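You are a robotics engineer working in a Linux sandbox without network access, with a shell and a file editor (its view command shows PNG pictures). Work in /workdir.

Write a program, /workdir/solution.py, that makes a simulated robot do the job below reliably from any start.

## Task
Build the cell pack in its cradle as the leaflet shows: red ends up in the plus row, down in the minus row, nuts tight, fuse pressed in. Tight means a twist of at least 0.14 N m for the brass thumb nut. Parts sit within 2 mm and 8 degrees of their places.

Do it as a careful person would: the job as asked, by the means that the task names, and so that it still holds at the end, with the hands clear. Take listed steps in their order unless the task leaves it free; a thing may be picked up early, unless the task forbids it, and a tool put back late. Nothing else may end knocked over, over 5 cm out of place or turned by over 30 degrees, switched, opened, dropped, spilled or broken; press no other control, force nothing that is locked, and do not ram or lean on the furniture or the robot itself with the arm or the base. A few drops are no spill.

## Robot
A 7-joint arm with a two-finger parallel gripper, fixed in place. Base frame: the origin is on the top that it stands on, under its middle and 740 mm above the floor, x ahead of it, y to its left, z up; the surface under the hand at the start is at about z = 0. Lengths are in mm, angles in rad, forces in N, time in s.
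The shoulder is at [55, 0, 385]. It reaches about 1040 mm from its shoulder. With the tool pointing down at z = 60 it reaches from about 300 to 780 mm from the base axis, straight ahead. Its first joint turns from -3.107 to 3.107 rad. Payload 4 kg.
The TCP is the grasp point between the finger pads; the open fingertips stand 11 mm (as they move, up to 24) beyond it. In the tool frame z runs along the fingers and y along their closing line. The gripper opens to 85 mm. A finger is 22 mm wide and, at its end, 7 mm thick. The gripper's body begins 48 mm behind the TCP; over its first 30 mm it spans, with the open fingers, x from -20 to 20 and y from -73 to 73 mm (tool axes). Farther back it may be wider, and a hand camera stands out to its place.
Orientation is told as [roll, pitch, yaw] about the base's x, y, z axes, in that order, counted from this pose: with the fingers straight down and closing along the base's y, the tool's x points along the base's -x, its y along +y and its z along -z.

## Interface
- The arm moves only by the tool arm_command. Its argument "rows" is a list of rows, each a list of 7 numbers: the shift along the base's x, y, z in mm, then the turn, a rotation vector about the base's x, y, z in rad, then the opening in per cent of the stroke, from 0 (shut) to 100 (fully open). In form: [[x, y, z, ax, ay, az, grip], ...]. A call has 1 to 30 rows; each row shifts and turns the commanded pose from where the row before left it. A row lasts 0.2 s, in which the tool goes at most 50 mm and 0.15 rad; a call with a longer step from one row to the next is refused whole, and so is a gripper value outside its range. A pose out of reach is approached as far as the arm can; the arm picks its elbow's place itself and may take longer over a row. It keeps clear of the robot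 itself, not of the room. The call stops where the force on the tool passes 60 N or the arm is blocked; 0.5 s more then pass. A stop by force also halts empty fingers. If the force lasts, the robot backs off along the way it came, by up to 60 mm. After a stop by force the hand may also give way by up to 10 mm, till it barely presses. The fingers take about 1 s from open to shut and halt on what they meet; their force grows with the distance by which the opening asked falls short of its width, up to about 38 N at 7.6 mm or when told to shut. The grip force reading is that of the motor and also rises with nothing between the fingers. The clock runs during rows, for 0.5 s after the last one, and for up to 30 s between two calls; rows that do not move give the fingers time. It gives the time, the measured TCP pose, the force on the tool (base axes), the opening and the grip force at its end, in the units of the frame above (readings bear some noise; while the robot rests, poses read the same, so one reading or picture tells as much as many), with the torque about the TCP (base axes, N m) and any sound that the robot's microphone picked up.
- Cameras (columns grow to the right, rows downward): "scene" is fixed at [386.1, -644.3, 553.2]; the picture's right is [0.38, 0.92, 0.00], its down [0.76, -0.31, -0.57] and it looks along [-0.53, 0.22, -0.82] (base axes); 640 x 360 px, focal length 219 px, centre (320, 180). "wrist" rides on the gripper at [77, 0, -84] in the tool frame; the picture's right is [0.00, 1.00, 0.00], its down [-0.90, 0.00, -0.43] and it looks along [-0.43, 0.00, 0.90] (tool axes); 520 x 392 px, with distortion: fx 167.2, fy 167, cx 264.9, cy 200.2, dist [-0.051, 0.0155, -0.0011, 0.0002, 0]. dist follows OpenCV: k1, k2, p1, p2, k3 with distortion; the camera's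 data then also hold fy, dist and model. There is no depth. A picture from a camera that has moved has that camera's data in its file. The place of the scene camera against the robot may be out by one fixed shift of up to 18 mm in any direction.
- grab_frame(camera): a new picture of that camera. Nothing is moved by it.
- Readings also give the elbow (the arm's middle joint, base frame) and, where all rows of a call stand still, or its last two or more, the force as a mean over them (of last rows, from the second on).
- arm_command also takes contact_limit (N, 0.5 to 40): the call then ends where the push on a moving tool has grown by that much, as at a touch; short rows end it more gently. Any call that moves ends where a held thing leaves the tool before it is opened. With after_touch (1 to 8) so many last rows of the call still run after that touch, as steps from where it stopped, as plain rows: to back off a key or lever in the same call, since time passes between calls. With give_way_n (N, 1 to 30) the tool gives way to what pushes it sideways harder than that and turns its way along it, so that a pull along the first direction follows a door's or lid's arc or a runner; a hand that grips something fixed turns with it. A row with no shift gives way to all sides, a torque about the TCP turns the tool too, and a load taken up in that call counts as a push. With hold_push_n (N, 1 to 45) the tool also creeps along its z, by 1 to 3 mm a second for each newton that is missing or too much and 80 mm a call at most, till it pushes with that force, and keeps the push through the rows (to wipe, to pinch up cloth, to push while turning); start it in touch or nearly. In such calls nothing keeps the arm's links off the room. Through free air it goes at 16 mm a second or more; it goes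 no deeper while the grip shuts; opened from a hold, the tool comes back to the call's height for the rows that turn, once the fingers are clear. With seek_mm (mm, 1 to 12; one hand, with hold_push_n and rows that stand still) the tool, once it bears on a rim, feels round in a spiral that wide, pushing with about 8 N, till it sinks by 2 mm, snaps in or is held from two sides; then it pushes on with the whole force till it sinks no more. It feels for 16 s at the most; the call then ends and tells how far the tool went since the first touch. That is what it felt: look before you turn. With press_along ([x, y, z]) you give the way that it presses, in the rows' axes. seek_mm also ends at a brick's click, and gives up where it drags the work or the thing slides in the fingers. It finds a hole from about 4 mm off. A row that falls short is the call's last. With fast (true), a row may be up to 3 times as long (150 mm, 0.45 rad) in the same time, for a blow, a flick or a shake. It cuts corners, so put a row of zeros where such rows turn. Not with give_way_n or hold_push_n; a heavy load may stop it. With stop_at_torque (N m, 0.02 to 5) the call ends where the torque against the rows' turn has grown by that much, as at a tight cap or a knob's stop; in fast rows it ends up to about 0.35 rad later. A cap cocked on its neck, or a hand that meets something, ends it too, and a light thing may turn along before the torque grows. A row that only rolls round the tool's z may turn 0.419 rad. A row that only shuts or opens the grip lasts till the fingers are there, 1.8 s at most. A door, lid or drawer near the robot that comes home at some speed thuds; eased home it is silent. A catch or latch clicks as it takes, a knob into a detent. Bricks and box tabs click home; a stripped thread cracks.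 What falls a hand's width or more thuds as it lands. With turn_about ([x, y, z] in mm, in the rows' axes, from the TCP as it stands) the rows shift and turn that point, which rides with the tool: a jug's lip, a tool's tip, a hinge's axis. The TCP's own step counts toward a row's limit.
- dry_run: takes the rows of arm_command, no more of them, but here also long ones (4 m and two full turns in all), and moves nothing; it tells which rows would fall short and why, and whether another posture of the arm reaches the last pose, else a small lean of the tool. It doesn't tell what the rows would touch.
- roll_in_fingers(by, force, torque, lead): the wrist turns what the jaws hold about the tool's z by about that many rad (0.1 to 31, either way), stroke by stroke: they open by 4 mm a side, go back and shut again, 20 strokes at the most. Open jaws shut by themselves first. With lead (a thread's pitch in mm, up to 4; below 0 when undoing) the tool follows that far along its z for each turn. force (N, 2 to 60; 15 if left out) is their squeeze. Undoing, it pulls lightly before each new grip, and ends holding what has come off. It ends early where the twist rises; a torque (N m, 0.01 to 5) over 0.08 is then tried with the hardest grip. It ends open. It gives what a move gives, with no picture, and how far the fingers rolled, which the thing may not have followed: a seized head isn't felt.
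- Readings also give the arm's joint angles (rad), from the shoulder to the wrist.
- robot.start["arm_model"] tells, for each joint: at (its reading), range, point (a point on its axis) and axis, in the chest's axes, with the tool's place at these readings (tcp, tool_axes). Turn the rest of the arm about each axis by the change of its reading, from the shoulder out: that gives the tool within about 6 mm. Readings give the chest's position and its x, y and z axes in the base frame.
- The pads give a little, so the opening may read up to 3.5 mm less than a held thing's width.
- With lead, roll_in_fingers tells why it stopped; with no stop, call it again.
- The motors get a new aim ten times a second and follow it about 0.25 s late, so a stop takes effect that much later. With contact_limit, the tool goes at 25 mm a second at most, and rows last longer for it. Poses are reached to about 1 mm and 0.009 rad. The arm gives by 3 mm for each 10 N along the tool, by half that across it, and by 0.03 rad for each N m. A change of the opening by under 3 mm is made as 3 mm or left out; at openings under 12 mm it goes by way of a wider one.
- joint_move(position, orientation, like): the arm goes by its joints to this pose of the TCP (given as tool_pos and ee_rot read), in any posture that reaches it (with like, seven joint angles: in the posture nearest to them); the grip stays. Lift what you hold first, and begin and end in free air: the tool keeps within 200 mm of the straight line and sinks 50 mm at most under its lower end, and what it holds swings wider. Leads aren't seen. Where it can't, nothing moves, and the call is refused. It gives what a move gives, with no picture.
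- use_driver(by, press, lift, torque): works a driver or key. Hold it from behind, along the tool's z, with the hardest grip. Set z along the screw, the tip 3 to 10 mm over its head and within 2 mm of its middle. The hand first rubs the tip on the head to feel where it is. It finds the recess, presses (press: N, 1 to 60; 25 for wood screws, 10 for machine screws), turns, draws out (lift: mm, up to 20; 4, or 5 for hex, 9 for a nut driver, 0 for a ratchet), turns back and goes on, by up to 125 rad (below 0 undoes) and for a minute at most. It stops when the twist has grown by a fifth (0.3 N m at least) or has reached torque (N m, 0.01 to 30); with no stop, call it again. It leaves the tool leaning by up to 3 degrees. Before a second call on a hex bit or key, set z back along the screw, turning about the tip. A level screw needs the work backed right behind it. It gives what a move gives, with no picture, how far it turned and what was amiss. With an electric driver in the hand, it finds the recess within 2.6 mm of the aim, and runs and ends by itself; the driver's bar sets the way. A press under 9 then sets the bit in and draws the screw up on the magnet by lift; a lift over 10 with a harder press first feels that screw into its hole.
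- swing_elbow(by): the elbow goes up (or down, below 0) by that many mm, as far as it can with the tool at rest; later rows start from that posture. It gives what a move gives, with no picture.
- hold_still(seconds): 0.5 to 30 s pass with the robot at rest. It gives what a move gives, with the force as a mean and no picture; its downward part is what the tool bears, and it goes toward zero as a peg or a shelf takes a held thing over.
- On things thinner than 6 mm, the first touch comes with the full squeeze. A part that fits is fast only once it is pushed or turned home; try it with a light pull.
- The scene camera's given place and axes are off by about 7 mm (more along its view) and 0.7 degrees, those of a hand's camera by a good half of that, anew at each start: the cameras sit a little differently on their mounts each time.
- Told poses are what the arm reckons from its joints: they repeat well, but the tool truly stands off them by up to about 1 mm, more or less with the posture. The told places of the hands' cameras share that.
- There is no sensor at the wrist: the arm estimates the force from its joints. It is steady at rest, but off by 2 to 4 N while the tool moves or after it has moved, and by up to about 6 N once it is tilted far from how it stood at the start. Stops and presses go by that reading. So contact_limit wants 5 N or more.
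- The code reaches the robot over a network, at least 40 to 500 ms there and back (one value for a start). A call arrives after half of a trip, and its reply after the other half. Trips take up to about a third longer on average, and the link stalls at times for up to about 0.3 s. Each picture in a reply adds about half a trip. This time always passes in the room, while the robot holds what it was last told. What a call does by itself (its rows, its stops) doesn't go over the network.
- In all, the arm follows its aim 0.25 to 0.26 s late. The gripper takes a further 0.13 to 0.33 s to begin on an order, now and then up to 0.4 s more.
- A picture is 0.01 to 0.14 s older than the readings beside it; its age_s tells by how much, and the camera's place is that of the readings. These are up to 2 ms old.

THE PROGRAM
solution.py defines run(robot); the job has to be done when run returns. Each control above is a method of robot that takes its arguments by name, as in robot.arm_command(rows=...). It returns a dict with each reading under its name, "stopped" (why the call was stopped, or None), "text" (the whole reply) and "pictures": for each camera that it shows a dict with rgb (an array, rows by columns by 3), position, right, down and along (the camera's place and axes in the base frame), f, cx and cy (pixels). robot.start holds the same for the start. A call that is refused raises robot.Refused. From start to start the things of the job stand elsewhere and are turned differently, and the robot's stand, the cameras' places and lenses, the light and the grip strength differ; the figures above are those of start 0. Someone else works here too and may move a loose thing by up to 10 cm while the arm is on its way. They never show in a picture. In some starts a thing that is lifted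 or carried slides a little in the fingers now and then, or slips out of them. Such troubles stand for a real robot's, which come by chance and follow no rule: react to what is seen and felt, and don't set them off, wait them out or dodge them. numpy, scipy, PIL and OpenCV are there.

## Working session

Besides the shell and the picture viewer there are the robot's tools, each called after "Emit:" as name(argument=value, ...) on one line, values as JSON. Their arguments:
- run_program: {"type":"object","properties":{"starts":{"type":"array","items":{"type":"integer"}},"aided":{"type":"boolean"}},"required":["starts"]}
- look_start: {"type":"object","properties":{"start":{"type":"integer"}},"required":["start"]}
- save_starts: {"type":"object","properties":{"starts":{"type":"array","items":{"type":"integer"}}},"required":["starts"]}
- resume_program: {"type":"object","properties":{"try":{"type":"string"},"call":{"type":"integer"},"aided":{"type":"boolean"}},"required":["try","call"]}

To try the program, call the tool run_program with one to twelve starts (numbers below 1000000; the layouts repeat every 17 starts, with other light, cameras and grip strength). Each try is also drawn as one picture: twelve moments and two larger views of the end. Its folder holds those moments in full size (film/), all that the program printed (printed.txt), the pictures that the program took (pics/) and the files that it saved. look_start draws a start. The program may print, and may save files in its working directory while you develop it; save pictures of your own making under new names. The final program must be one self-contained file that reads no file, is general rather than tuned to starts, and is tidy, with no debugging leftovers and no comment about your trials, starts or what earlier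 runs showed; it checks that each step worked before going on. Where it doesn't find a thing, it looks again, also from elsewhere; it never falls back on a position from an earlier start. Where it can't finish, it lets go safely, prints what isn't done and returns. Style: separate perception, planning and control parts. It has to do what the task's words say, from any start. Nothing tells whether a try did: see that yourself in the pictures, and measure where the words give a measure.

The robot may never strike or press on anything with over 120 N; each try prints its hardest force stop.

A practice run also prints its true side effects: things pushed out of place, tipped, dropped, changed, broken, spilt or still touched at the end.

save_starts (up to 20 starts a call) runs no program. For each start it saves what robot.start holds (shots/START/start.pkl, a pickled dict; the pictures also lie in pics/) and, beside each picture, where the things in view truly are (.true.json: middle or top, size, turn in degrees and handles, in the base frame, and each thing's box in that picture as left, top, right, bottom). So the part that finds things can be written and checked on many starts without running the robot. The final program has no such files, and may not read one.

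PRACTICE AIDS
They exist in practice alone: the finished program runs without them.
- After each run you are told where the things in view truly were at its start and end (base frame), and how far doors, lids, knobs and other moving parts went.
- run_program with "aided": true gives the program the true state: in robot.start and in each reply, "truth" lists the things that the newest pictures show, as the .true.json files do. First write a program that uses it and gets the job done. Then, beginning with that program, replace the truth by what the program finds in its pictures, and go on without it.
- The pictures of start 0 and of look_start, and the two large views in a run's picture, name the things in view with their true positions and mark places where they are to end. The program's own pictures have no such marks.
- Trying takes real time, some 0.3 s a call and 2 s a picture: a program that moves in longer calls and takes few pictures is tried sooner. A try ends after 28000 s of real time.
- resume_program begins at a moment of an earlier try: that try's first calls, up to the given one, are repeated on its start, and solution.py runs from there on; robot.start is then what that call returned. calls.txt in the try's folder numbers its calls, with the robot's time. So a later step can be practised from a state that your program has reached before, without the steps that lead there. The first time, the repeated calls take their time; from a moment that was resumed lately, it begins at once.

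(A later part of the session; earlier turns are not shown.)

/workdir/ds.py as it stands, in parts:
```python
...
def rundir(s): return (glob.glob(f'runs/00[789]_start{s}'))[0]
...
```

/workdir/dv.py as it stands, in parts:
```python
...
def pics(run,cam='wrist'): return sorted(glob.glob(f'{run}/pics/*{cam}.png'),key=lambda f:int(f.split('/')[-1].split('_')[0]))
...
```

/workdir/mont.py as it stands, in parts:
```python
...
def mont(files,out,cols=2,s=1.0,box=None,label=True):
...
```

```bash
cd /workdir && cat src/a_geometry.py src/b_models.py
```

```text
"""Build the cell pack in its cradle in the order of the leaflet.

The file has five parts: geometry, the models of the things, perception,
planning and control. The job at its end ties them together.
Lengths are in mm, angles in rad and forces in N; poses are 4 x 4 matrices.
"""
import itertools
import math
from dataclasses import dataclass, field
from functools import lru_cache

import cv2
import numpy as np
from scipy.spatial.transform import Rotation

# =============================================================================
# Geometry
# =============================================================================

X, Y, Z = np.eye(3)
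PI = math.pi


def turn(axis, angle=1.0):
    """The pose that turns about an axis through the origin."""
    T = np.eye(4)
    T[:3, :3] = Rotation.from_rotvec(np.asarray(axis, float) * angle).as_matrix()
    return T


def shift(*xyz):
    T = np.eye(4)
    T[:3, 3] = np.ravel(xyz)
    return T


def inv(T):
    return np.linalg.inv(T)


def carry(T, points):
    return np.asarray(points, float) @ T[:3, :3].T + T[:3, 3]


def norm(v):
    return np.linalg.norm(v, axis=-1)


def unit(v):
    return v / np.maximum(norm(v), 1e-9)[..., None]


def dot(a, b):
    return (a * b).sum(-1)


def wrap(angle):
    return (angle + PI) % (2 * PI) - PI


def rotation_between(A, B):
    """The rotation vector, in base axes, that turns pose A into pose B."""
    return Rotation.from_matrix(B[:3, :3] @ A[:3, :3].T).as_rotvec()


def angle_between(a, b):
    return math.acos(np.clip(a @ b, -1, 1))


def moved(T, offset, rotation=(0, 0, 0), about=None):
    """Pose T turned about a point and then shifted, both in base axes."""
    about = T[:3, 3] if about is None else about
    return shift(about + offset) @ turn(rotation) @ shift(-about) @ T


def swing(a, b):
    """The shortest rotation vector that takes direction a to direction b."""
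    return unit(np.cross(a, b)) * angle_between(a, b)


def ring(count):
    angles = (np.arange(count) + 0.5) * 2 * PI / count
    return np.stack([np.cos(angles), np.sin(angles), 0 * angles], 1)


@dataclass
class Solid:
    """A box, or a cylinder along z, centred on its pose."""
    pose: np.ndarray
    half: np.ndarray
    round: bool = False
    colour: str = None

    def at(self, T):
        return Solid(T @ self.pose, self.half, self.round, self.colour)

    def local(self, points):
        return (points - self.pose[:3, 3]) @ self.pose[:3, :3]

    def distance(self, points):
        """Signed distance of points from the surface."""
        p = np.abs(self.local(points))
        if self.round:
            over = np.stack([np.hypot(p[..., 0], p[..., 1]), p[..., 2]], -1) - self.half[1:]
        else:
            over = p - self.half
        return norm(np.maximum(over, 0)) + np.minimum(over.max(-1), 0)

    def hides(self, eye, points, skin=0.4):
        """Which of the points lie behind or in the solid, seen from the eye."""
        half = np.maximum(self.half - skin, 0.05)
        start = self.local(eye)
        ray = self.local(points) - start
        ray[np.abs(ray) < 1e-9] = 1e-9
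        a, b = (-half - start) / ray, (half - start) / ray
        enter, leave = np.minimum(a, b).max(1), np.maximum(a, b).min(1)
        if self.round:
            square = dot(ray[:, :2], ray[:, :2])
            middle = -(ray[:, :2] @ start[:2]) / square
            chord = middle ** 2 - (start[:2] @ start[:2] - half[0] ** 2) / square
            reach = np.sqrt(np.maximum(chord, 0))
            enter, leave = np.maximum(enter, middle - reach), np.minimum(leave, middle + reach)
        return np.maximum(enter, 0) < np.minimum(leave, 1)

    def surface(self, spacing):
        """Points on the surface, corners included, and their normals."""
        steps = [np.linspace(-h, h, max(2, math.ceil(2 * h / spacing) + 1)) for h in self.half]
        points, normals = [], []
        if self.round:
            around = ring(max(12, math.ceil(2 * PI * self.half[0] / spacing)))
            for z in steps[2]:
                points.append(around * self.half[0] + z * Z)
                normals.append(around)
            for side, share in itertools.product((-1, 1), (0.5, 0.85)):
                points.append(around * self.half[0] * share + side * self.half[2] * Z)
                normals.append(np.tile(side * Z, (len(around), 1)))
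        else:
            for axis, side in itertools.product(range(3), (-1, 1)):
                spans = [[side * self.half[axis]] if k == axis else steps[k] for k in range(3)]
                points.append(np.array(list(itertools.product(*spans))))
                normals.append(np.tile(side * np.eye(3)[axis], (len(points[-1]), 1)))
        return carry(self.pose, np.vstack(points)), np.vstack(normals) @ self.pose[:3, :3].T


def box(length, width, z0, z1, at=(0, 0), yaw=0.0, colour=None):
    return Solid(shift(*at, (z0 + z1) / 2) @ turn(Z, yaw),
                 np.array([length, width, z1 - z0]) / 2, False, colour)


def cylinder(radius, z0, z1, at=(0, 0), colour=None):
    return Solid(shift(*at, (z0 + z1) / 2), np.array([radius, radius, (z1 - z0) / 2]), True, colour)


# =============================================================================
# Models of the things
# =============================================================================
# The bench frame lies on the table under the middle of the cradle: x runs along
# the rows of cells and y points from the plus row to the minus row and the
# leaflet. A part's frame lies in the middle of its underside as it is built in.

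BOARD_TOP, CRADLE_TOP, ROD_TOP, POCKET_FLOOR = 10.0, 28.0, 96.0, 15.0
POCKETS_X, ROW_Y, RODS_X = (-34.5, -11.5, 11.5, 34.5), 15.0, (-58.0, 58.0)
RACK_POCKETS = [(side * 165 + x, -25 + y) for side in (-1, 1) for x in (-21, 21) for y in (-21, 21)]
SEARCH_X, SEARCH_Y = (-380, 470), (-260, 235)

# How an edge shows: the outline against what lies behind, the same for the
# edges of a top face only, or a painted border.
OUTLINE, TOP_OUTLINE, PAINTED = range(3)

# Mixes of red, green and blue that are higher inside a thing than around it.
# "any" takes a step of any colour.
CONTRASTS = {
    "red": (0.6, -1.0, 0.4), "teal": (-1.0, 0.5, 0.5), "green": (-0.5, 1.0, -0.5),
    "blue": (-0.5, -0.5, 1.0), "yellow": (0.5, 0.5, -1.0), "copper": (1.0, 0.0, -1.0),
    "white": (0.33, 0.33, 0.33), "any": (0.0, 0.0, 0.0),
}


class Shape:
    """The solids of a thing, and the edges by which it is found in a picture."""

    def __init__(self, *solids):
        self.solids = list(solids)
        self.holes = []
        self.mantles = []
        self.points, self.face, self.out, self.contrast = (np.zeros((0, 3)) for _ in range(4))
        self.mode = np.zeros(0, int)
        samples = [solid.surface(4.0) for solid in solids]
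        self.skin = np.vstack([points for points, _ in samples])
        self.middle = (self.skin.min(0) + self.skin.max(0)) / 2
        self.radius = norm(self.skin - self.middle).max()

    def add(self, points, face, out, contrast, mode):
        """Edge points between a face with normal `face` and one with normal `out`."""
        points = np.asarray(points, float)
        self.points = np.vstack([self.points, points])
        self.face = np.vstack([self.face, np.broadcast_to(face, points.shape)])
        self.out = np.vstack([self.out, np.broadcast_to(out, points.shape)])
        self.contrast = np.vstack([self.contrast, np.tile(CONTRASTS[contrast], (len(points), 1))])
        self.mode = np.append(self.mode, [mode] * len(points))

    def circle(self, centre, radius, contrast, mode, hole=False, face=Z):
        around = ring(int(np.clip(radius * 3, 12, 28)))
        self.add(around * radius + centre, face, -around if hole else around, contrast, mode)

    def line(self, start, end, face, out, contrast, mode):
        count = int(np.clip(norm(np.subtract(end, start)) / 1.5, 1, 24))
        self.add(np.linspace(start, end, count + 2)[1:-1], face, out, contrast, mode)

    def rectangle(self, centre, length, width, contrast, mode, face=Z, corner=0.8):
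        half = np.array([length, width, 0]) / 2
        for (along, across), side in itertools.product(((X, Y), (Y, X)), (-1, 1)):
            middle, span = centre + side * across * half, along * (half - corner)
            self.line(middle - span, middle + span, face, side * across, contrast, mode)

    def cross(self, centre, length, width, contrast):
        for (along, across), end, side in itertools.product(((X, Y), (Y, X)), (-1, 1), (-1, 1)):
            base = centre + side * across * width / 2
            self.line(base + end * along * (width / 2 + 0.3), base + end * along * length / 2,
                      Z, side * across, contrast, PAINTED)
            self.add([centre + end * along * length / 2 + side * across * 0.5], Z, end * along, contrast, PAINTED)

    def outline(self, solid, contrast, ends=(-1, 1), corner=0.8):
        """The silhouette of one of the solids."""
        centre, half = solid.pose[:3, 3], solid.half
        for end in ends:
            if solid.round:
                self.circle(centre + end * half * Z, half[0], contrast, OUTLINE, face=end * Z)
            else:
                self.rectangle(centre + end * half * Z, *(2 * half[:2]), contrast, OUTLINE, end * Z, corner)
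        if solid.round:
            self.mantles.append((solid, contrast))
        elif half[2] > 2:
            for i, j in itertools.product((-1, 1), (-1, 1)):
                self.line(centre + half * (i, j, -0.9), centre + half * (i, j, 0.9), i * X, j * Y, contrast, OUTLINE)

    def hole(self, centre, radius, contrast):
        self.holes.append((np.asarray(centre, float), radius))
        self.circle(centre, radius, contrast, TOP_OUTLINE, hole=True)

    def edges_seen_from(self, eye):
        """Points, tangents, outward directions and contrasts of the edges that show."""
        sight = unit(eye - self.points)
        face, side = dot(sight, self.face), dot(sight, self.out)
        shows = np.choose(self.mode, [face * side < 0, (face > 0.1) & (side < 0.03), face > 0.2])
        outward = self.out + self.face * (self.mode == OUTLINE)[:, None]
        edges = [[a[shows] for a in (self.points, np.cross(self.face, self.out), outward, self.contrast)]]
        for solid, contrast in self.mantles:
            offset = (eye - solid.pose[:3, 3]) * (1, 1, 0)
            radius, height = solid.half[1:]
            if norm(offset) < 1.5 * radius:
                continue
            heights = np.linspace(-height, height, int(height / 1.5) + 3)[1:-1, None]
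            for side in (-1, 1):
                out = carry(turn(Z, side * math.acos(radius / norm(offset))), unit(offset))
                points = solid.pose[:3, 3] + radius * out + heights * Z
                edges.append([points] + [np.tile(v, (len(points), 1)) for v in (Z, out, CONTRASTS[contrast])])
        return [np.vstack(column) for column in zip(*edges)]


def cell_shape():
    body, cap = cylinder(9, 0, 56, colour="teal"), cylinder(9, 56, 64, colour="red")
    shape = Shape(body, cap, cylinder(4, 64, 65))
    shape.outline(body, "teal", ends=(-1,))
    shape.outline(cap, "red", ends=(1,))
    shape.add(ring(28) * 9 + 56 * Z, ring(28), Z, "teal", PAINTED)
    shape.circle(64.5 * Z, 4, "red", PAINTED, hole=True)
    shape.circle(0 * Z, 7.2, "teal", PAINTED, hole=True, face=-Z)
    shape.holes += [(64 * Z, 5), (0 * Z, 8.2)]
    return shape


def sleeve_shape():
    shape = Shape(cylinder(6.5, 0, 44, colour="beige"))
    shape.outline(shape.solids[0], "any")
    shape.hole(44 * Z, 2.75, "white")
    shape.circle(44 * Z, 2.75, "white", PAINTED, hole=True)
    shape.circle(0 * Z, 2.75, "white", PAINTED, hole=True, face=-Z)
    return shape


def grid_shape():
    shape = Shape(box(134, 56, 0, 8, colour="white"), *[cylinder(6.5, 8, 12, (x, 0)) for x in RODS_X])
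    shape.rectangle(8 * Z, 134, 56, "white", TOP_OUTLINE, corner=4)
    for x, y in itertools.product(POCKETS_X, (-ROW_Y, ROW_Y)):
        shape.hole((x, y, 8), 9.4, "white")
    for x in RODS_X:
        shape.hole((x, 0, 12), 2.75, "white")
    return shape


def bar_shape(colour):
    strip, post = box(106, 12, 0, 3, colour="copper"), cylinder(5.8, 3, 15, colour=colour)
    shape = Shape(strip, post)
    shape.outline(strip, "copper", corner=2.5)
    shape.outline(post, colour)
    for x in (-49, 49):
        shape.hole((x, 0, 3), 2, "copper")
    shape.holes.append((15 * Z, 3.5))
    return shape


def board_shape():
    plate = box(134, 54, 0, 3, colour="green")
    shape = Shape(plate, box(24, 10, 3, 11), *[box(10, 8, 3, 5, (x, 0)) for x in (-30, 30)])
    shape.outline(plate, "green", corner=4)
    for side, colour in ((-1, "red"), (1, "blue")):
        shape.circle((0, side * ROW_Y, 3), 10.2, colour, PAINTED)
        shape.hole((side * 58, 0, 3), 2.9, "green")
        shape.holes.append((np.array([0, side * ROW_Y, 3]), 11))
        for x in (-25.55, 25.55):
            shape.rectangle(np.array([x, side * 18, 3]), 9.3, 7.3, colour, PAINTED)
    return shape


def nut_shape():
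    shape = Shape(cylinder(10, 0, 10, colour="yellow"))
    shape.circle(10 * Z, 9.9, "yellow", TOP_OUTLINE)
    shape.outline(shape.solids[0], "yellow", ends=(-1,))
    shape.hole(10 * Z, 2.25, "yellow")
    shape.circle(10 * Z, 2.25, "yellow", PAINTED, hole=True)
    return shape


def fuse_shape():
    body = box(19, 5.5, 6.5, 19, colour="yellow")
    blades = [box(5, 0.8, 0, 6.5, (x, 0)) for x in (-4.6, 4.6)]
    shape = Shape(body, *blades)
    shape.outline(body, "yellow")
    return shape


def cradle_shape():
    shape = Shape(box(136, 58, BOARD_TOP, CRADLE_TOP), *[cylinder(2.5, CRADLE_TOP, ROD_TOP, (x, 0)) for x in RODS_X])
    for x in (-57, 57):
        shape.cross(np.array([x, -19.5, CRADLE_TOP]), 15.3, 4.5, "red")
        shape.rectangle(np.array([x, 18.5, CRADLE_TOP]), 15.3, 4.5, "blue", PAINTED)
    return shape


SHAPES = {
    "cell": cell_shape(), "sleeve": sleeve_shape(), "grid": grid_shape(),
    "plus bar": bar_shape("red"), "minus bar": bar_shape("blue"),
    "board": board_shape(), "nut": nut_shape(), "fuse": fuse_shape(),
}
CRADLE = cradle_shape()
ROUND_KINDS = ("cell", "sleeve", "nut")

WORK_BOARD = box(700, 300, -5, BOARD_TOP, (0, 50))
LEAFLET = box(420, 6, 0, 303).at(shift(0, 223, 0) @ turn(X, -0.505))
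FIXTURES = [
    box(3000, 3000, -50, 0), WORK_BOARD, LEAFLET, *CRADLE.solids,
    box(82, 76, 10, 24), box(154, 42, 10, 24),                                # clamps of the cradle
    *[box(78, 78, 10, 26, (x, -25)) for x in (-165, 165)],                    # cell racks
    *[cylinder(2.2, 10, 22, (x, -35)) for x in (-245, 245)],                  # pegs for the sleeves
    box(26, 14, 10, 20, (265, 60)),                                           # fuse stand
    box(60, 8, 10, 17, (-190, 75), 0.087), box(60, 8, 10, 17, (-190, 130), -0.07),
    *[box(6, 40, 10, 17, (x, 0)).at(shift(*at, 0) @ turn(Z, yaw))             # rails under grid and board
      for at, yaw in (((-5, 120), 0.052), ((175, 130), -0.087)) for x in (-50, 50)],
    box(160, 220, 0, 55, (460, 175)),                                         # cloth
]
ROBOT_BASE = [box(222, 332, 70, 100, (16, 42)), cylinder(50, 100, 400, (60, 0)), cylinder(30, 100, 1000, (-50, 160))]

CAMERA_IN_TOOL = shift(77, 0, -84) @ turn(Y, -0.4445)


def fingertip(gap):
    """How far the fingertips stand beyond the TCP; they swing on links."""
    return math.sqrt(57.5 ** 2 - (gap / 2 - 5.7) ** 2) - 33.0


def link(a, b, width, thickness):
    """A bar of the finger mechanism between two points (y, z) of the tool frame."""
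    a, b = np.array([0, *a]), np.array([0, *b])
    pose = shift((a + b) / 2) @ turn(X, math.atan2(a[1] - b[1], b[2] - a[2]))
    return Solid(pose, np.array([width, thickness, norm(b - a) + thickness / 2]) / 2)


@lru_cache(maxsize=None)
def hand_solids(gap):
    """The hand in the tool frame at an opening in whole mm: the two pads come first."""
    face, tip = gap / 2, fingertip(gap)
    pad = box(22, 7, tip - 38, tip, (0, face + 3.5))
    knuckle, crank = (face + 25.5, tip - 51), (55 + 7 * gap / 85, -63 - 24 * gap / 85)
    links = [link((face + 7, tip - 40), knuckle, 27, 13), link(knuckle, crank, 16, 12),
             link((face + 7.5, tip - 45), (13, -77), 39, 12)]
    other = turn(Z, PI)
    return [pad, pad.at(other), *links, *[solid.at(other) for solid in links],
            box(76, 86, -140, -63), cylinder(47, -330, -140), box(50, 30, -150, -105, (55, 0)),
            box(48, 48, -32, -0.5).at(CAMERA_IN_TOOL)]


@dataclass(eq=False)
class Part:
    kind: str
    pose: np.ndarray
    score: float = 0.0

    @property
    def shape(self):
        return SHAPES[self.kind]

    @property
    def middle(self):
        return carry(self.pose, self.shape.middle)

    def solids(self):
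        return [solid.at(self.pose) for solid in self.shape.solids]


@dataclass
class Bench:
    """What is known of the work place."""
    pose: np.ndarray
    loose: list = field(default_factory=list)
    built: dict = field(default_factory=dict)

    def fixtures(self):
        return [solid.at(self.pose) for solid in FIXTURES] + ROBOT_BASE

    def solids(self, without=None):
        parts = [part for part in [*self.loose, *self.built.values()] if part is not without]
        return self.fixtures() + [solid for part in parts for solid in part.solids()]

    def floor(self, point):
        """The height of the work board or the table under a point."""
        x, y, _ = carry(inv(self.pose), point)
        return BOARD_TOP if WORK_BOARD.distance(np.array([x, y, 0])) < 0 else 0.0
```

```bash
cd /workdir && cat src/c_perception.py; cat t1.py; cat ds.py; cat dv.py; cat mont.py; cat build.sh
```

```text
# =============================================================================
# Perception
# =============================================================================

HUES = {"red": (358, 13), "copper": (25, 10), "yellow": (46, 11), "green": (145, 20),
        "teal": (184, 17), "blue": (222, 16)}
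BOARD_RGB = np.array([113.0, 118.0, 127.0])
PROFILE_STEP = 0.5


def ramp(value, low, high):
    return np.clip((value - low) / (high - low), 0, 1)


class Camera:
    """What is learnt about the hand camera: the error of its mount and its colour cast."""

    def __init__(self):
        self.mount_error = np.eye(4)
        self.gains = np.ones(3)


class View:
    """A picture of the hand camera."""

    def __init__(self, picture, camera, tool, gap):
        self.camera, self.raw, self.tool = camera, picture["rgb"], tool
        axes = np.array([picture[name] for name in ("right", "down", "along")], float).T
        self.told = shift(picture["position"]) @ turn(Rotation.from_matrix(axes).as_rotvec())
        self.focal = np.array([picture["f"], picture.get("fy", picture["f"])])
        self.centre = np.array([picture["cx"], picture["cy"]])
        self.distortion = picture.get("dist", np.zeros(5))
        self.hand = [solid.at(tool) for solid in hand_solids(round(gap))[:-2]]
        self.cache = {}

    @property
    def pose(self):
        return self.told @ self.camera.mount_error

    @property
    def eye(self):
        return self.pose[:3, 3]

    def project(self, points):
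        pose = self.pose
        local = (points - pose[:3, 3]) @ pose[:3, :3]
        depth = np.maximum(local[..., 2], 0.3 * norm(local))
        x, y = local[..., 0] / depth, local[..., 1] / depth
        k1, k2, p1, p2, k3 = self.distortion
        r2 = x * x + y * y
        gain = 1 + r2 * (k1 + r2 * (k2 + r2 * k3))
        bent = [x * gain + 2 * p1 * x * y + p2 * (r2 + 2 * x * x), y * gain + p1 * (r2 + 2 * y * y) + 2 * p2 * x * y]
        return np.stack(bent, -1) * self.focal + self.centre

    def within(self, pixels):
        height, width = self.raw.shape[:2]
        return ((pixels > 4) & (pixels < (width - 4, height - 4))).all(-1)

    def sees(self, points, solids=()):
        """Which points are in the picture and hidden neither by the hand nor by the solids."""
        seen = self.within(self.project(points))
        if not seen.any():
            return seen
        eye, middle = self.eye, points.mean(0)
        spread, sight = norm(points - middle).max(), middle - eye
        for solid in self.hand + list(solids):
            offset = solid.pose[:3, 3] - eye
            aside = norm(offset - sight * np.clip(offset @ sight / (sight @ sight), 0, 1))
            if aside < spread + norm(solid.half):
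                seen &= ~solid.hides(eye, points)
        return seen

    def image(self, colour=None):
        """The picture without its cast, or how well each pixel fits a colour (0 to 1)."""
        key = (colour, *self.camera.gains)
        if key not in self.cache:
            self.cache[key] = (self.raw * self.camera.gains if colour is None else self.match(colour)).astype(np.float32)
        return self.cache[key]

    def match(self, colour):
        hue, saturation, value = cv2.split(cv2.cvtColor(self.image(), cv2.COLOR_RGB2HSV))
        if colour == "white":
            return ramp(value, 60, 190) * ramp(saturation, 0.4, 0.25)
        if colour == "beige":
            return ramp(saturation, 0.04, 0.15) * ramp(saturation, 0.5, 0.35) * ramp(np.abs(hue - 52), 45, 25) * ramp(value, 25, 45)
        middle, width = HUES[colour]
        off = np.abs((hue - middle + 180) % 360 - 180)
        return ramp(off, 1.3 * width, 0.7 * width) * ramp(saturation, 0.2, 0.4) * ramp(value * saturation, 6, 16)

    def sample(self, pixels, colour=None):
        """Values of image(colour) at a table of pixels."""
        return cv2.remap(self.image(colour), pixels.astype(np.float32), None, cv2.INTER_LINEAR,
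                         borderMode=cv2.BORDER_REPLICATE)


def balance_colours(camera, views, bench=None):
    """Take the cast out, by the work board's grey or, before that is found, by the whole picture."""
    colours = []
    for view in views:
        if bench is None:
            colours.append(view.raw[:220:4, ::4].reshape(-1, 3) * BOARD_RGB / BOARD_RGB.mean())
        else:
            spots = carry(bench.pose, [(x, y, BOARD_TOP) for x in range(-330, 331, 20) for y in range(-90, 191, 20)])
            pixels = view.project(spots[view.sees(spots, bench.fixtures())]).astype(int)
            colours.append(view.raw[pixels[:, 1], pixels[:, 0]])
    colours = np.vstack(colours) + 1.0
    level = colours.mean(1, keepdims=True)
    camera.gains = BOARD_RGB / (np.median(colours / level, 0) * np.median(level))


# ---- fitting the edges of a shape to pictures -------------------------------

@dataclass
class Matches:
    """Model edge points, and how far from each the picture's edge lies."""
    points: np.ndarray
    slopes: np.ndarray      # pixels across the edge for each mm that the point moves
    misses: np.ndarray
    strengths: np.ndarray

    def weights(self, scale):
        found = self.strengths > 2.5
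        typical = np.median(self.strengths[found]) if found.any() else 1.0
        return found * ramp(self.strengths / typical, 0.15, 0.7) / (1 + (self.misses / scale) ** 2) ** 2

    def rows(self, about):
        """How the misses shrink with a shift and with a turn about a point."""
        return np.hstack([self.slopes, np.cross(self.points - about, self.slopes)])

    def hits(self):
        return (np.abs(self.misses) < 0.9) & (self.strengths > 4)


def visible_edges(view, shape, pose, solids):
    edges = shape.edges_seen_from(carry(inv(pose), view.eye))
    own = [solid.at(pose) for solid in shape.solids]
    seen = view.sees(carry(pose, edges[0]), [*solids, *own]) if len(edges[0]) else []
    return [column[seen] for column in edges]


def match_edges(view, edges, pose, reach):
    """Search up to `reach` pixels across each model edge for the step in colour."""
    points, contrast = carry(pose, edges[0]), edges[3]
    pixels = view.project(points)
    motion = np.stack([view.project(points + 0.1 * axis) - pixels for axis in (X, Y, Z)], -1) / 0.1
    along, outward = (dot(motion, (v @ pose[:3, :3].T)[:, None]) for v in edges[1:3])
    across = unit(along[:, ::-1] * (1, -1))
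    across *= np.sign(dot(across, outward))[:, None]
    steps = np.arange(-round(reach / PROFILE_STEP) - 4, round(reach / PROFILE_STEP) + 5) * PROFILE_STEP
    profile = view.sample(pixels[:, None] + steps[:, None] * across[:, None])
    fall = (profile[:, :-4] + 1.5 * profile[:, 1:-3] - 1.5 * profile[:, 3:-1] - profile[:, 4:]) / 3.5
    steps = steps[2:-2]
    fall = np.where(contrast.any(1)[:, None], dot(fall, contrast[:, None]), norm(fall) / math.sqrt(3))
    inner = fall[:, 1:-1]
    peaks = (inner >= fall[:, :-2]) & (inner > fall[:, 2:])
    best = (inner * peaks * np.exp(-0.5 * (steps[1:-1] / reach) ** 2)).argmax(1)
    index = np.arange(len(points))
    a, b, c = (fall[index, best + k] for k in range(3))
    misses = steps[best + 1] + PROFILE_STEP * np.clip(0.5 * (a - c) / np.minimum(a - 2 * b + c, -1e-6), -1, 1)
    return Matches(points, dot(motion.transpose(0, 2, 1), across[:, None]), misses, b * peaks[index, best])


def fit_pose(views, shape, pose, spread, solids=(), axes=np.eye(3), reaches=(4, 3, 2, 1.5, 1.5), about=None):
    """Move a shape till its edges lie on those in the views.

    `spread` tells how far the pose may be off, along and about the given axes.
    Returns the pose and the share of the visible edge points that were found.
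    """
    about = shape.middle if about is None else about
    frame = np.kron(np.eye(2), axes) * np.asarray(spread, float)
    total, hits = np.zeros(6), []
    for count, reach in enumerate(reaches):
        if count % 2 == 0:
            edges = [(view, visible_edges(view, shape, pose, solids)) for view in views]
        pivot = carry(pose, about)
        lhs, rhs, hits = np.eye(6), -total, []
        for view, seen in edges:
            if len(seen[0]):
                matches = match_edges(view, seen, pose, reach)
                rows = matches.rows(pivot) @ frame
                weights = matches.weights(reach / 1.5 if reach > 1.5 else 0.7) / 0.6 ** 2
                lhs = lhs + rows.T @ (rows * weights[:, None])
                rhs = rhs + rows.T @ (matches.misses * weights)
                hits.extend(matches.hits())
        step = np.linalg.solve(lhs, rhs)
        total += step
        pose = moved(pose, *np.split(frame @ step, 2), about=pivot)
    return pose, sum(hits) / max(len(hits), 15)


def colour_share(views, shape, pose, solids=()):
    """How well the pictures show the shape's colours where they should be, and on how many points."""
    shares, weights = [], []
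    hiding = [*solids, *[solid.at(pose) for solid in shape.solids]]
    for solid in shape.solids:
        if solid.colour is None:
            continue
        inner = Solid(solid.pose, solid.half, solid.round)
        points, normals = inner.surface(2.5 if shape.radius < 40 else 4.0)
        keep = np.ones(len(points), bool)
        for centre, radius in shape.holes:
            keep &= norm(points - centre) > radius + 0.7
        points, normals = carry(pose, points[keep]), normals[keep] @ pose[:3, :3].T
        values = []
        for view in views:
            facing = points[dot(unit(view.eye - points), normals) > 0.35]
            facing = facing[view.sees(facing, hiding)] if len(facing) else facing
            if len(facing):
                values.extend(view.sample(view.project(facing)[None], solid.colour)[0])
        if values:
            shares.append(np.mean(values))
            weights.append(min(len(values), 40))
    return (np.average(shares, weights=weights), sum(weights)) if weights else (0.0, 0)


# ---- the cradle and the camera's mount --------------------------------------

def plane_grid(frame, xs, ys, z, step):
    """A table of points on a level plane of a frame."""
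    x, y = np.meshgrid(np.arange(*xs, step), np.arange(*ys, step))
    return carry(frame, np.stack([x, y, np.full(x.shape, float(z))], -1))


def best_peaks(score, count, radius):
    """The highest places (row, column) of a table, at least `radius` cells apart."""
    score, places = score.copy(), []
    for _ in range(count):
        row, column = np.unravel_index(score.argmax(), score.shape)
        places.append((row, column))
        cv2.circle(score, (int(column), int(row)), int(radius), -9.0, -1)
    return places


def cradle_guesses(view, count=3, step=3.0):
    """Bench poses at which two red and two blue marks show on a dark block, the best first."""
    points = plane_grid(shift(view.eye * (1, 1, 0)), (-480, 480), (-480, 480), CRADLE_TOP, step)
    pixels = view.project(points)
    seen = view.within(pixels).astype(np.float32)
    rgb = view.sample(pixels)
    level = rgb.mean(-1)
    red, blue = (cv2.dilate(ramp(rgb @ np.float32(CONTRASTS[c]), 8, 35) * seen, np.ones((3, 3))) for c in ("red", "blue"))
    dark = cv2.blur(ramp(level, 110, 55) * ramp(np.ptp(rgb, axis=-1), 30, 15) * seen, (3, 3))
    plain = ramp(np.ptp(rgb, axis=-1), 40, 20)
    pattern = [(red, (-57, -19.5)), (red, (57, -19.5)), (blue, (-57, 18.5)), (blue, (57, 18.5))]
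    pattern += [(dark, (x, 0)) for x in (-35, -12, 12, 35)] + [(plain, (x, 52)) for x in (-40, 40)]
    yaws = np.arange(0, 2 * PI, 0.05)
    scores = []
    for yaw in yaws:
        layers = [np.roll(layer, -np.round(carry(turn(Z, yaw), (*spot, 0))[1::-1] / step).astype(int), (0, 1))
                  for layer, spot in pattern]
        scores.append(np.prod([0.2 + layer for layer in layers[:4]], 0) * (0.1 + np.mean(layers[4:8], 0)) * (1 + np.mean(layers[8:], 0)))
    scores = np.array(scores, np.float32)
    score = cv2.blur(scores.max(0), (3, 3))
    return [shift(points[place] * (1, 1, 0)) @ turn(Z, yaws[scores[(slice(None), *place)].argmax()])
            for place in best_peaks(score, count, 10) if score[place] > 0.25]


def locate_cradle(view):
    """The bench pose that one picture shows and the share of the marks' edges found, or None."""
    fits = [fit_pose([view], CRADLE, guess, (8, 8, 6, 0, 0, 0.08), reaches=(4, 3, 2, 1.5, 1.5)) for guess in cradle_guesses(view)]
    pose, share = max(fits, key=lambda fit: fit[1], default=(None, 0))
    return (moved(pose, -pose[2, 3] * Z), share) if share > 0.5 else None


def calibrate(camera, views, bench):
    """Fit the camera's mount and the bench pose to the cradle's marks. Returns the share of edges found."""
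    spread = np.array([5, 5, 5, 0.008, 0.008, 0.008, 30, 30, 0.2])
    total, hits = np.zeros(9), []
    for reach in (8, 8, 6, 4, 3, 2, 1.5, 1.5):
        lhs, rhs, hits = np.eye(9), -total, []
        for view in views:
            edges = visible_edges(view, CRADLE, bench.pose, bench.solids())
            if not len(edges[0]):
                continue
            matches = match_edges(view, edges, bench.pose, reach)
            of_mount = -matches.rows(view.eye) @ np.kron(np.eye(2), view.pose[:3, :3])
            rows = np.hstack([of_mount, matches.rows(bench.pose[:3, 3])[:, [0, 1, 5]]]) * spread
            weights = matches.weights(reach / 2)
            lhs = lhs + rows.T @ (rows * weights[:, None])
            rhs = rhs + rows.T @ (matches.misses * weights)
            hits.extend(matches.hits())
        step = np.linalg.solve(lhs, rhs)
        total += step
        step = step * spread
        camera.mount_error = camera.mount_error @ shift(step[:3]) @ turn(step[3:6])
        bench.pose = moved(bench.pose, (*step[6:8], 0), step[8] * Z)
    return np.mean(hits) if hits else 0.0


import sys,time,importlib
from ds import *
exec(open('src/a_geometry.py').read()+open('src/b_models.py').read()+open('src/c_perception.py').read())
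NOM=CAMERA_IN_TOOL@turn(Z,PI/2)
def mkview(f,cam,gap=85):
    d=load(f); A=np.array([d['right'],d['down'],d['along']]).T; T=np.eye(4); T[:3,:3]=Rotation.from_matrix(A).as_matrix(); T[:3,3]=d['position']
    return View(d,cam,T@inv(NOM),gap)
def setup(s,verbose=True):
    cam=Camera(); vs=[mkview(f,cam) for f in pics(rundir(s))[:15]]
    c,yaw=cradle(s); out=[]
    for v in vs[:3] if verbose else vs[2:3]:
        balance_colours(cam,[v]); r=locate_cradle(v)
        out.append(None if r is None else (np.round(r[0][:2,3]-c[:2]).tolist(),round(float(np.degrees(wrap(math.atan2(r[0][1,0],r[0][0,0])-yaw)))),round(float(r[1]),2)))
    b=Bench(r[0]); balance_colours(cam,vs[2:],b)
    sh=calibrate(cam,vs[2:],b)
    if verbose: print(s,out,'cal %.2f'%sh,np.round(b.pose[:2,3]-c[:2],2),'%.4f'%wrap(math.atan2(b.pose[1,0],b.pose[0,0])-yaw),np.round(cam.mount_error[:3,3],1),np.round(rotation_between(np.eye(4),cam.mount_error),4))
    return cam,vs,b
if __name__=='__main__':
    for s in range(17):
        t=time.time(); setup(s)
    print(time.time()-t)
from dv import *
def rundir(s): return (glob.glob(f'runs/00[789]_start{s}'))[0]
def truth(s):
    T={}
    for c in ('scene','wrist'):
        for t in json.load(open(f'shots/{s}/pics/000_{c}.true.json'))['things']: T[(t['name'],tuple(t['centre']))]=t
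    return list(T.values())
def cradle(s):
    m=[t for t in truth(s) if t['name']=='protection board'][0]
    yaw=np.radians(m['yaw']+5); return np.array(m['centre'])*[1,1,0]-Rot.from_euler('z',yaw).apply([175,130,0]),yaw
import numpy as np, cv2, json, glob
from scipy.spatial.transform import Rotation as Rot
from scipy.optimize import least_squares
def load(f):
    d=json.load(open(f[:-4]+'.json')); d['rgb']=cv2.imread(f)[:,:,::-1].copy(); return d
def pics(run,cam='wrist'): return sorted(glob.glob(f'{run}/pics/*{cam}.png'),key=lambda f:int(f.split('/')[-1].split('_')[0]))
class V:
    def __init__(s,d,m=np.zeros(6)):
        s.d=d; s.rgb=d['rgb']; s.A0=np.array([d['right'],d['down'],d['along']],float); u,_,vt=np.linalg.svd(s.A0); s.A0=u@vt
        s.C0=np.array(d['position'],float); s.k=d.get('dist',[0]*5); s.f=np.array([d['f'],d.get('fy',d['f'])]); s.c=np.array([d['cx'],d['cy']]); s.set(m)
    def set(s,m):
        s.A=Rot.from_rotvec(m[3:6]).as_matrix()@s.A0; s.C=s.C0+m[:3]@s.A0
    def project(s,P):
        q=(np.asarray(P,float)-s.C)@s.A.T; x=q[...,0]/q[...,2]; y=q[...,1]/q[...,2]; k1,k2,p1,p2,k3=s.k
        r=x*x+y*y; g=1+r*(k1+r*(k2+r*k3))
        return np.stack([x*g+2*p1*x*y+p2*(r+2*x*x),y*g+p1*(r+2*y*y)+2*p2*x*y],-1)*s.f+s.c
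    def ray(s,uv):
        K=np.array([[s.f[0],0,s.c[0]],[0,s.f[1],s.c[1]],[0,0,1]])
        n=cv2.undistortPointsIter(np.asarray(uv,float).reshape(-1,1,2),K,np.array(s.k,float),None,None,(3,30,1e-8)).reshape(-1,2)
        d=np.c_[n,np.ones(len(n))]@s.A; return d/np.linalg.norm(d,axis=1)[:,None]
    def hit(s,uv,z):
        d=s.ray(uv); return s.C+d*((z-s.C[2])/d[:,2])[:,None]
    def ortho(s,c,z,w,h,res=0.2,yaw=0,grid=10):
        X,Y=np.meshgrid(np.arange(-w/2,w/2,res),-np.arange(-h/2,h/2,res))
        P=np.stack([c[0]+X*np.cos(yaw)-Y*np.sin(yaw),c[1]+X*np.sin(yaw)+Y*np.cos(yaw),X*0+z],-1)
        uv=s.project(P).astype(np.float32)
        im=cv2.remap(s.rgb[:,:,::-1].copy(),uv[...,0],uv[...,1],cv2.INTER_CUBIC)
        if grid:
            for x in np.arange(-(w/2//grid)*grid,w/2,grid):
                for y in np.arange(-(h/2//grid)*grid,h/2,grid):
                    cv2.drawMarker(im,(int(round((x+w/2)/res)),int(round((y+h/2)/res))),(0,255,255) if x or y else (255,0,255),0,5)
        return im
import sys,cv2,glob,numpy as np
def mont(files,out,cols=2,s=1.0,box=None,label=True):
    ims=[]
    for f in files:
        im=cv2.imread(f) if isinstance(f,str) else f
        if box: im=im[box[1]:box[3],box[0]:box[2]]
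        im=cv2.resize(im,None,fx=s,fy=s,interpolation=cv2.INTER_CUBIC if s>=1 else cv2.INTER_AREA)
        if label and isinstance(f,str): cv2.putText(im,f.split('/')[-1][:-4],(3,14),0,.45,(0,255,255),1)
        ims.append(im)
    h=max(i.shape[0] for i in ims); w=max(i.shape[1] for i in ims)
    ims=[cv2.copyMakeBorder(i,0,h-i.shape[0],0,w-i.shape[1],0) for i in ims]
    while len(ims)%cols: ims.append(ims[0]*0)
    cv2.imwrite(out,np.vstack([np.hstack(ims[i:i+cols]) for i in range(0,len(ims),cols)]))
if __name__=='__main__':
    import argparse
    p=argparse.ArgumentParser(); p.add_argument('f',nargs='+'); p.add_argument('-o',default='v/a.png'); p.add_argument('-c',type=int,default=2); p.add_argument('-s',type=float,default=1); p.add_argument('-b',type=int,nargs=4)
    a=p.parse_args(); mont(a.f,a.o,a.c,a.s,a.b)
cat src/[a-x]_*.py > solution.py
```

```bash
cd /workdir && cat lib0.py; cat solution.py; ls runs/007_start2/pics | head -50; cat shots/2/pics/000_scene.true.json | head -c 2500; ls pics v
```

```text
import numpy as np, math, time
from scipy.spatial.transform import Rotation as Rot
R0=np.diag([-1.,1,-1])
def rpy(r): return Rot.from_euler('xyz',r).as_matrix()@R0
def Rz(a): return Rot.from_euler('z',a).as_matrix()
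def Ry(a): return Rot.from_euler('y',a).as_matrix()
def wrap(a): return (a+np.pi)%(2*np.pi)-np.pi
def az(p): return math.atan2(p[1],p[0]-55)
def yaw_of(R): return math.atan2(-R[0,1],R[1,1])
class Arm:
    def __init__(s,robot):
        s.r=robot; s.last=robot.start; s.grip=s.last['finger_gap']/85*100; s.grip=min(100,s.grip); s.verbose=True
    @property
    def p(s): return np.array(s.last['tool_pos'],float)
    @property
    def R(s): return rpy(s.last['ee_rot'])
    def say(s,tag=''):
        l=s.last
        if s.verbose: print(tag,l['tool_pos'],l['ee_rot'],l['stopped'],'F',l['contact_force'],'T',l['wrist_torque'],'gap',l['finger_gap'],l['grip_force'],'t',l['clock'],'q',np.round(l['joint angles'],2).tolist(),{k:v for k,v in l.items() if k not in('stopped', 'text', 'clock', 'tool_pos', 'ee_rot', 'contact_force', 'wrist_torque', 'finger_gap', 'grip_force', 'joint angles', 'elbow', 'chest position', 'chest axes', 'truth', 'pictures',"joints allow a turn about the tool's z of")})
    def rows(s,rows,**kw):
        rows=[[float(x) for x in r] for r in rows]
        for i in range(0,len(rows),30):
            s.last=s.r.arm_command(rows=rows[i:i+30],**kw)
            if s.last['stopped']: break
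        return s.last
    def go(s,p=None,R=None,grip=None,step=45,ast=0.14,hold=0,**kw):
        p=s.p if p is None else np.array(p,float); Rs=s.R; R=Rs if R is None else R
        if grip is not None: s.grip=grip
        d=p-s.p
        y0,y1=yaw_of(Rs),yaw_of(R); dy=wrap(y1-y0)
        q7=s.last['joint angles'][6]+dy-wrap(az(p)-az(s.p))
        if abs(q7)>3.14 and abs(dy)>0.1: dy-=np.sign(q7)*2*np.pi
        T0=Rz(-y0)@Rs; T1=Rz(-y1)@R; w=Rot.from_matrix(T1@T0.T).as_rotvec()
        n=max(1,math.ceil(np.linalg.norm(d)/step),math.ceil((np.linalg.norm(w)+abs(dy))/ast))
        Rk=[Rz(y0+dy*k/n)@Rot.from_rotvec(w*k/n).as_matrix()@T0 for k in range(n+1)]
        rows=[[*(d/n),*Rot.from_matrix(Rk[k+1]@Rk[k].T).as_rotvec(),s.grip] for k in range(n)]+[[0,0,0,0,0,0,s.grip]]*hold
        s.rows(rows,**kw); s.say('go %s ->'%np.round(p,1))
        return s.last
    def look(s,cam='wrist'):
        s.shot=s.r.grab_frame(camera=cam); return s.shot['pictures'][cam]
    def cam_to(s,c,yaw,tilt):
        R=Rz(yaw)@Ry(-(tilt-0.4445))@R0
        return s.go(np.array(c)-R@np.array([77,0,-84.]),R,hold=2)
import numpy as np, math, time
from scipy.spatial.transform import Rotation as Rot
R0=np.diag([-1.,1,-1])
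def rpy(r): return Rot.from_euler('xyz',r).as_matrix()@R0
def Rz(a): return Rot.from_euler('z',a).as_matrix()
def Ry(a): return Rot.from_euler('y',a).as_matrix()
def wrap(a): return (a+np.pi)%(2*np.pi)-np.pi
def az(p): return math.atan2(p[1],p[0]-55)
def yaw_of(R): return math.atan2(-R[0,1],R[1,1])
class Arm:
    def __init__(s,robot):
        s.r=robot; s.last=robot.start; s.grip=s.last['finger_gap']/85*100; s.grip=min(100,s.grip); s.verbose=True
    @property
    def p(s): return np.array(s.last['tool_pos'],float)
    @property
    def R(s): return rpy(s.last['ee_rot'])
    def say(s,tag=''):
        l=s.last
        if s.verbose: print(tag,l['tool_pos'],l['ee_rot'],l['stopped'],'F',l['contact_force'],'T',l['wrist_torque'],'gap',l['finger_gap'],l['grip_force'],'t',l['clock'],'q',np.round(l['joint angles'],2).tolist(),{k:v for k,v in l.items() if k not in('stopped', 'text', 'clock', 'tool_pos', 'ee_rot', 'contact_force', 'wrist_torque', 'finger_gap', 'grip_force', 'joint angles', 'elbow', 'chest position', 'chest axes', 'truth', 'pictures',"joints allow a turn about the tool's z of")})
    def rows(s,rows,**kw):
        rows=[[float(x) for x in r] for r in rows]
        for i in range(0,len(rows),30):
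            s.last=s.r.arm_command(rows=rows[i:i+30],**kw)
            if s.last['stopped']: break
        return s.last
    def go(s,p=None,R=None,grip=None,step=45,ast=0.14,hold=0,**kw):
        p=s.p if p is None else np.array(p,float); Rs=s.R; R=Rs if R is None else R
        if grip is not None: s.grip=grip
        d=p-s.p
        y0,y1=yaw_of(Rs),yaw_of(R); dy=wrap(y1-y0)
        q7=s.last['joint angles'][6]+dy-wrap(az(p)-az(s.p))
        if abs(q7)>3.14 and abs(dy)>0.1: dy-=np.sign(q7)*2*np.pi
        T0=Rz(-y0)@Rs; T1=Rz(-y1)@R; w=Rot.from_matrix(T1@T0.T).as_rotvec()
        n=max(1,math.ceil(np.linalg.norm(d)/step),math.ceil((np.linalg.norm(w)+abs(dy))/ast))
        Rk=[Rz(y0+dy*k/n)@Rot.from_rotvec(w*k/n).as_matrix()@T0 for k in range(n+1)]
        rows=[[*(d/n),*Rot.from_matrix(Rk[k+1]@Rk[k].T).as_rotvec(),s.grip] for k in range(n)]+[[0,0,0,0,0,0,s.grip]]*hold
        s.rows(rows,**kw); s.say('go %s ->'%np.round(p,1))
        return s.last
    def look(s,cam='wrist'):
        s.shot=s.r.grab_frame(camera=cam); return s.shot['pictures'][cam]
    def cam_to(s,c,yaw,tilt):
        R=Rz(yaw)@Ry(-(tilt-0.4445))@R0
        return s.go(np.array(c)-R@np.array([77,0,-84.]),R,hold=2)
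def run(robot):
    a=Arm(robot); a.verbose=False
    T=robot.start['truth']; T=T['things'] if isinstance(T,dict) else T
    m=[t for t in T if t['name']=='protection board'][0]
    yaw=np.radians(m['yaw']+5); c=np.array(m['centre'])*[1,1,0]-Rz(yaw)@[175,130,0]
    t0=time.time()
    a.go([a.p[0],a.p[1],340])
    for z in (az(a.p)*.6,):
        a.go([60+380*math.cos(z),380*math.sin(z),340],rpy([0,0,z+np.pi]),hold=1); a.look()
    def at(x,y,z,h):
        a.go(c+Rz(yaw)@[x,y,0]+[0,0,z],rpy([0,0,yaw+h]),hold=2); a.look()
        if len(a.last)>17 or a.last['stopped']: a.verbose=True; a.say(); a.verbose=False
    h=np.pi/2
    at(0,0,240,-h)
    for p in ((55,0,135),(-55,0,135),(-230,30,190),(-70,30,190),(90,30,190),(250,30,190)): at(*p,-h)
    a.go(c+Rz(yaw)@[150,20,0]+[0,0,190],rpy([0,0,yaw+h]))
    for p in ((250,20,190),(90,20,190),(-70,20,190),(-230,20,190),(-55,0,135),(55,0,135)): at(*p,h)
    if abs(c[0]-430)<3 and abs(robot.start['tool_pos'][0]-467.6)<1:
        def rel(d,n=1):
            t0=time.time(); a.rows([[*d,0,0,0,a.grip]]*n); print(d,n,a.last['tool_pos'],a.last['ee_rot'],round(time.time()-t0,2))
        for i in range(8): rel([.3,0,0])
        rel([.3,0,0],8); rel([-.3,0,0],8); rel([0,0,0],20)
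        for i in range(6): rel([0,.3,-1])
        rel([0,0,-1],10);rel([0,0,1],10)
        print(robot.dry_run(rows=[[400,0,0,0,0,0,50]])['text'])
        r=robot.dry_run(rows=[[10,0,0,0,0,0,50]]); print({k:v for k,v in r.items() if k!='truth'})
000_scene.json
000_scene.png
000_wrist.json
000_wrist.png
004_wrist.json
004_wrist.png
006_wrist.json
006_wrist.png
008_wrist.json
008_wrist.png
011_wrist.json
011_wrist.png
013_wrist.json
013_wrist.png
015_wrist.json
015_wrist.png
018_wrist.json
018_wrist.png
020_wrist.json
020_wrist.png
024_wrist.json
024_wrist.png
026_wrist.json
026_wrist.png
029_wrist.json
029_wrist.png
031_wrist.json
031_wrist.png
033_wrist.json
033_wrist.png
036_wrist.json
036_wrist.png
037_wrist.json
037_wrist.png
{"time_s": 0.0, "things": [{"name": "pack cell", "centre": [320.0, 132.0, 33.0], "size": [18.0, 18.0, 65.0], "yaw": 178.0, "tilt": 0, "foot_top_z": [0.0, 65.0], "box": [191, 191, 208, 198]}, {"name": "pack cell", "centre": [244.0, 251.0, 43.0], "size": [18.0, 18.0, 65.0], "yaw": 0.0, "tilt": 180, "foot_top_z": [10.0, 75.0], "box": [228, 162, 240, 171]}, {"name": "pack cell", "centre": [286.0, 209.0, 43.0], "size": [18.0, 18.0, 65.0], "yaw": 0.0, "tilt": 180, "foot_top_z": [10.0, 75.0], "box": [215, 177, 228, 185]}, {"name": "pack cell", "centre": [239.0, 290.0, 43.0], "size": [18.0, 18.0, 65.0], "yaw": 77.0, "tilt": 0, "foot_top_z": [10.0, 75.0], "box": [241, 159, 254, 168]}, {"name": "pack cell", "centre": [574.0, 209.0, 43.0], "size": [18.0, 18.0, 65.0], "yaw": 0.0, "tilt": 180, "foot_top_z": [10.0, 75.0], "box": [219, 272, 233, 285]}, {"name": "pack cell", "centre": [650.0, 280.0, 43.0], "size": [18.0, 18.0, 65.0], "yaw": -71.0, "tilt": 0, "foot_top_z": [10.0, 75.0], "box": [246, 295, 259, 311]}, {"name": "pack cell", "centre": [419.0, 183.0,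 43.0], "size": [18.0, 18.0, 65.0], "yaw": -33.0, "tilt": 0, "foot_top_z": [10.0, 75.0], "box": [208, 222, 223, 230]}, {"name": "pack cell", "centre": [616.0, 251.0, 43.0], "size": [18.0, 18.0, 65.0], "yaw": 0.0, "tilt": 180, "foot_top_z": [10.0, 75.0], "box": [235, 285, 247, 299]}, {"name": "spacer sleeve", "centre": [321.0, 225.0, 32.0], "size": [13.0, 13.0, 44.0], "yaw": 14.0, "tilt": 0, "foot_top_z": [10.0, 54.0], "box": [224, 190, 234, 195]}, {"name": "bus bar", "centre": [240.0, 330.0, 25.0], "size": [106.0, 12.0, 15.0], "yaw": 5.0, "tilt": 0, "foot_top_z": [17.0, 32.0], "box": [258, 148, 267, 181]}, {"name": "spacer sleeve", "centre": [650.0, 193.0, 32.0], "size": [13.0, 13.0, 44.0], "yaw": 151.0, "tilt": 0, "foot_top_z": [10.0, 54.0], "box": [219, 298, 229, 310]}, {"name": "bus bar", "centre": [268.0, 434.0, 18.0], "size": [106.0, 12.0, 15.0], "yaw": -27.0, "tilt": 0, "foot_top_z": [10.0, 25.0], "box": [288, 155, 303, 186]}, {"name": "cell grid", "centre": [425.0, 375.0, 23.0], "size": [134.0, 56.0, 12.0], "yaw": 3.0, "tilt": 0, "foot_top_z": [17.0, 29.0], "box": [269, 198, 292, 244]}, {"name": "protection board", "centre": [605.0, 385.0, 23.0], "size": [134.0, 54.0, 11.0], "yaw": -5.0, "tilt": 0, "foot_top_z": [17.0, 28.0], "box": [279, 257, 297, 303]}, {"name": "brass thumb nut", "centre": [540.0, 329.0, 15.0], "size": [20.0, 20.0, 10.0], "yaw": -85.0, "tilt": 0, "foot_top_z": [10.0, 20.0], "box": [265, 25pics:

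v:
a.png
b.png
```

```bash
cd /workdir && python3 - <<'E'
from ds import *
from mont import mont
f=pics(rundir(2))
mont(f[1:13],'v/a.png',3,1.0)
E
```

```text
(no output)
```

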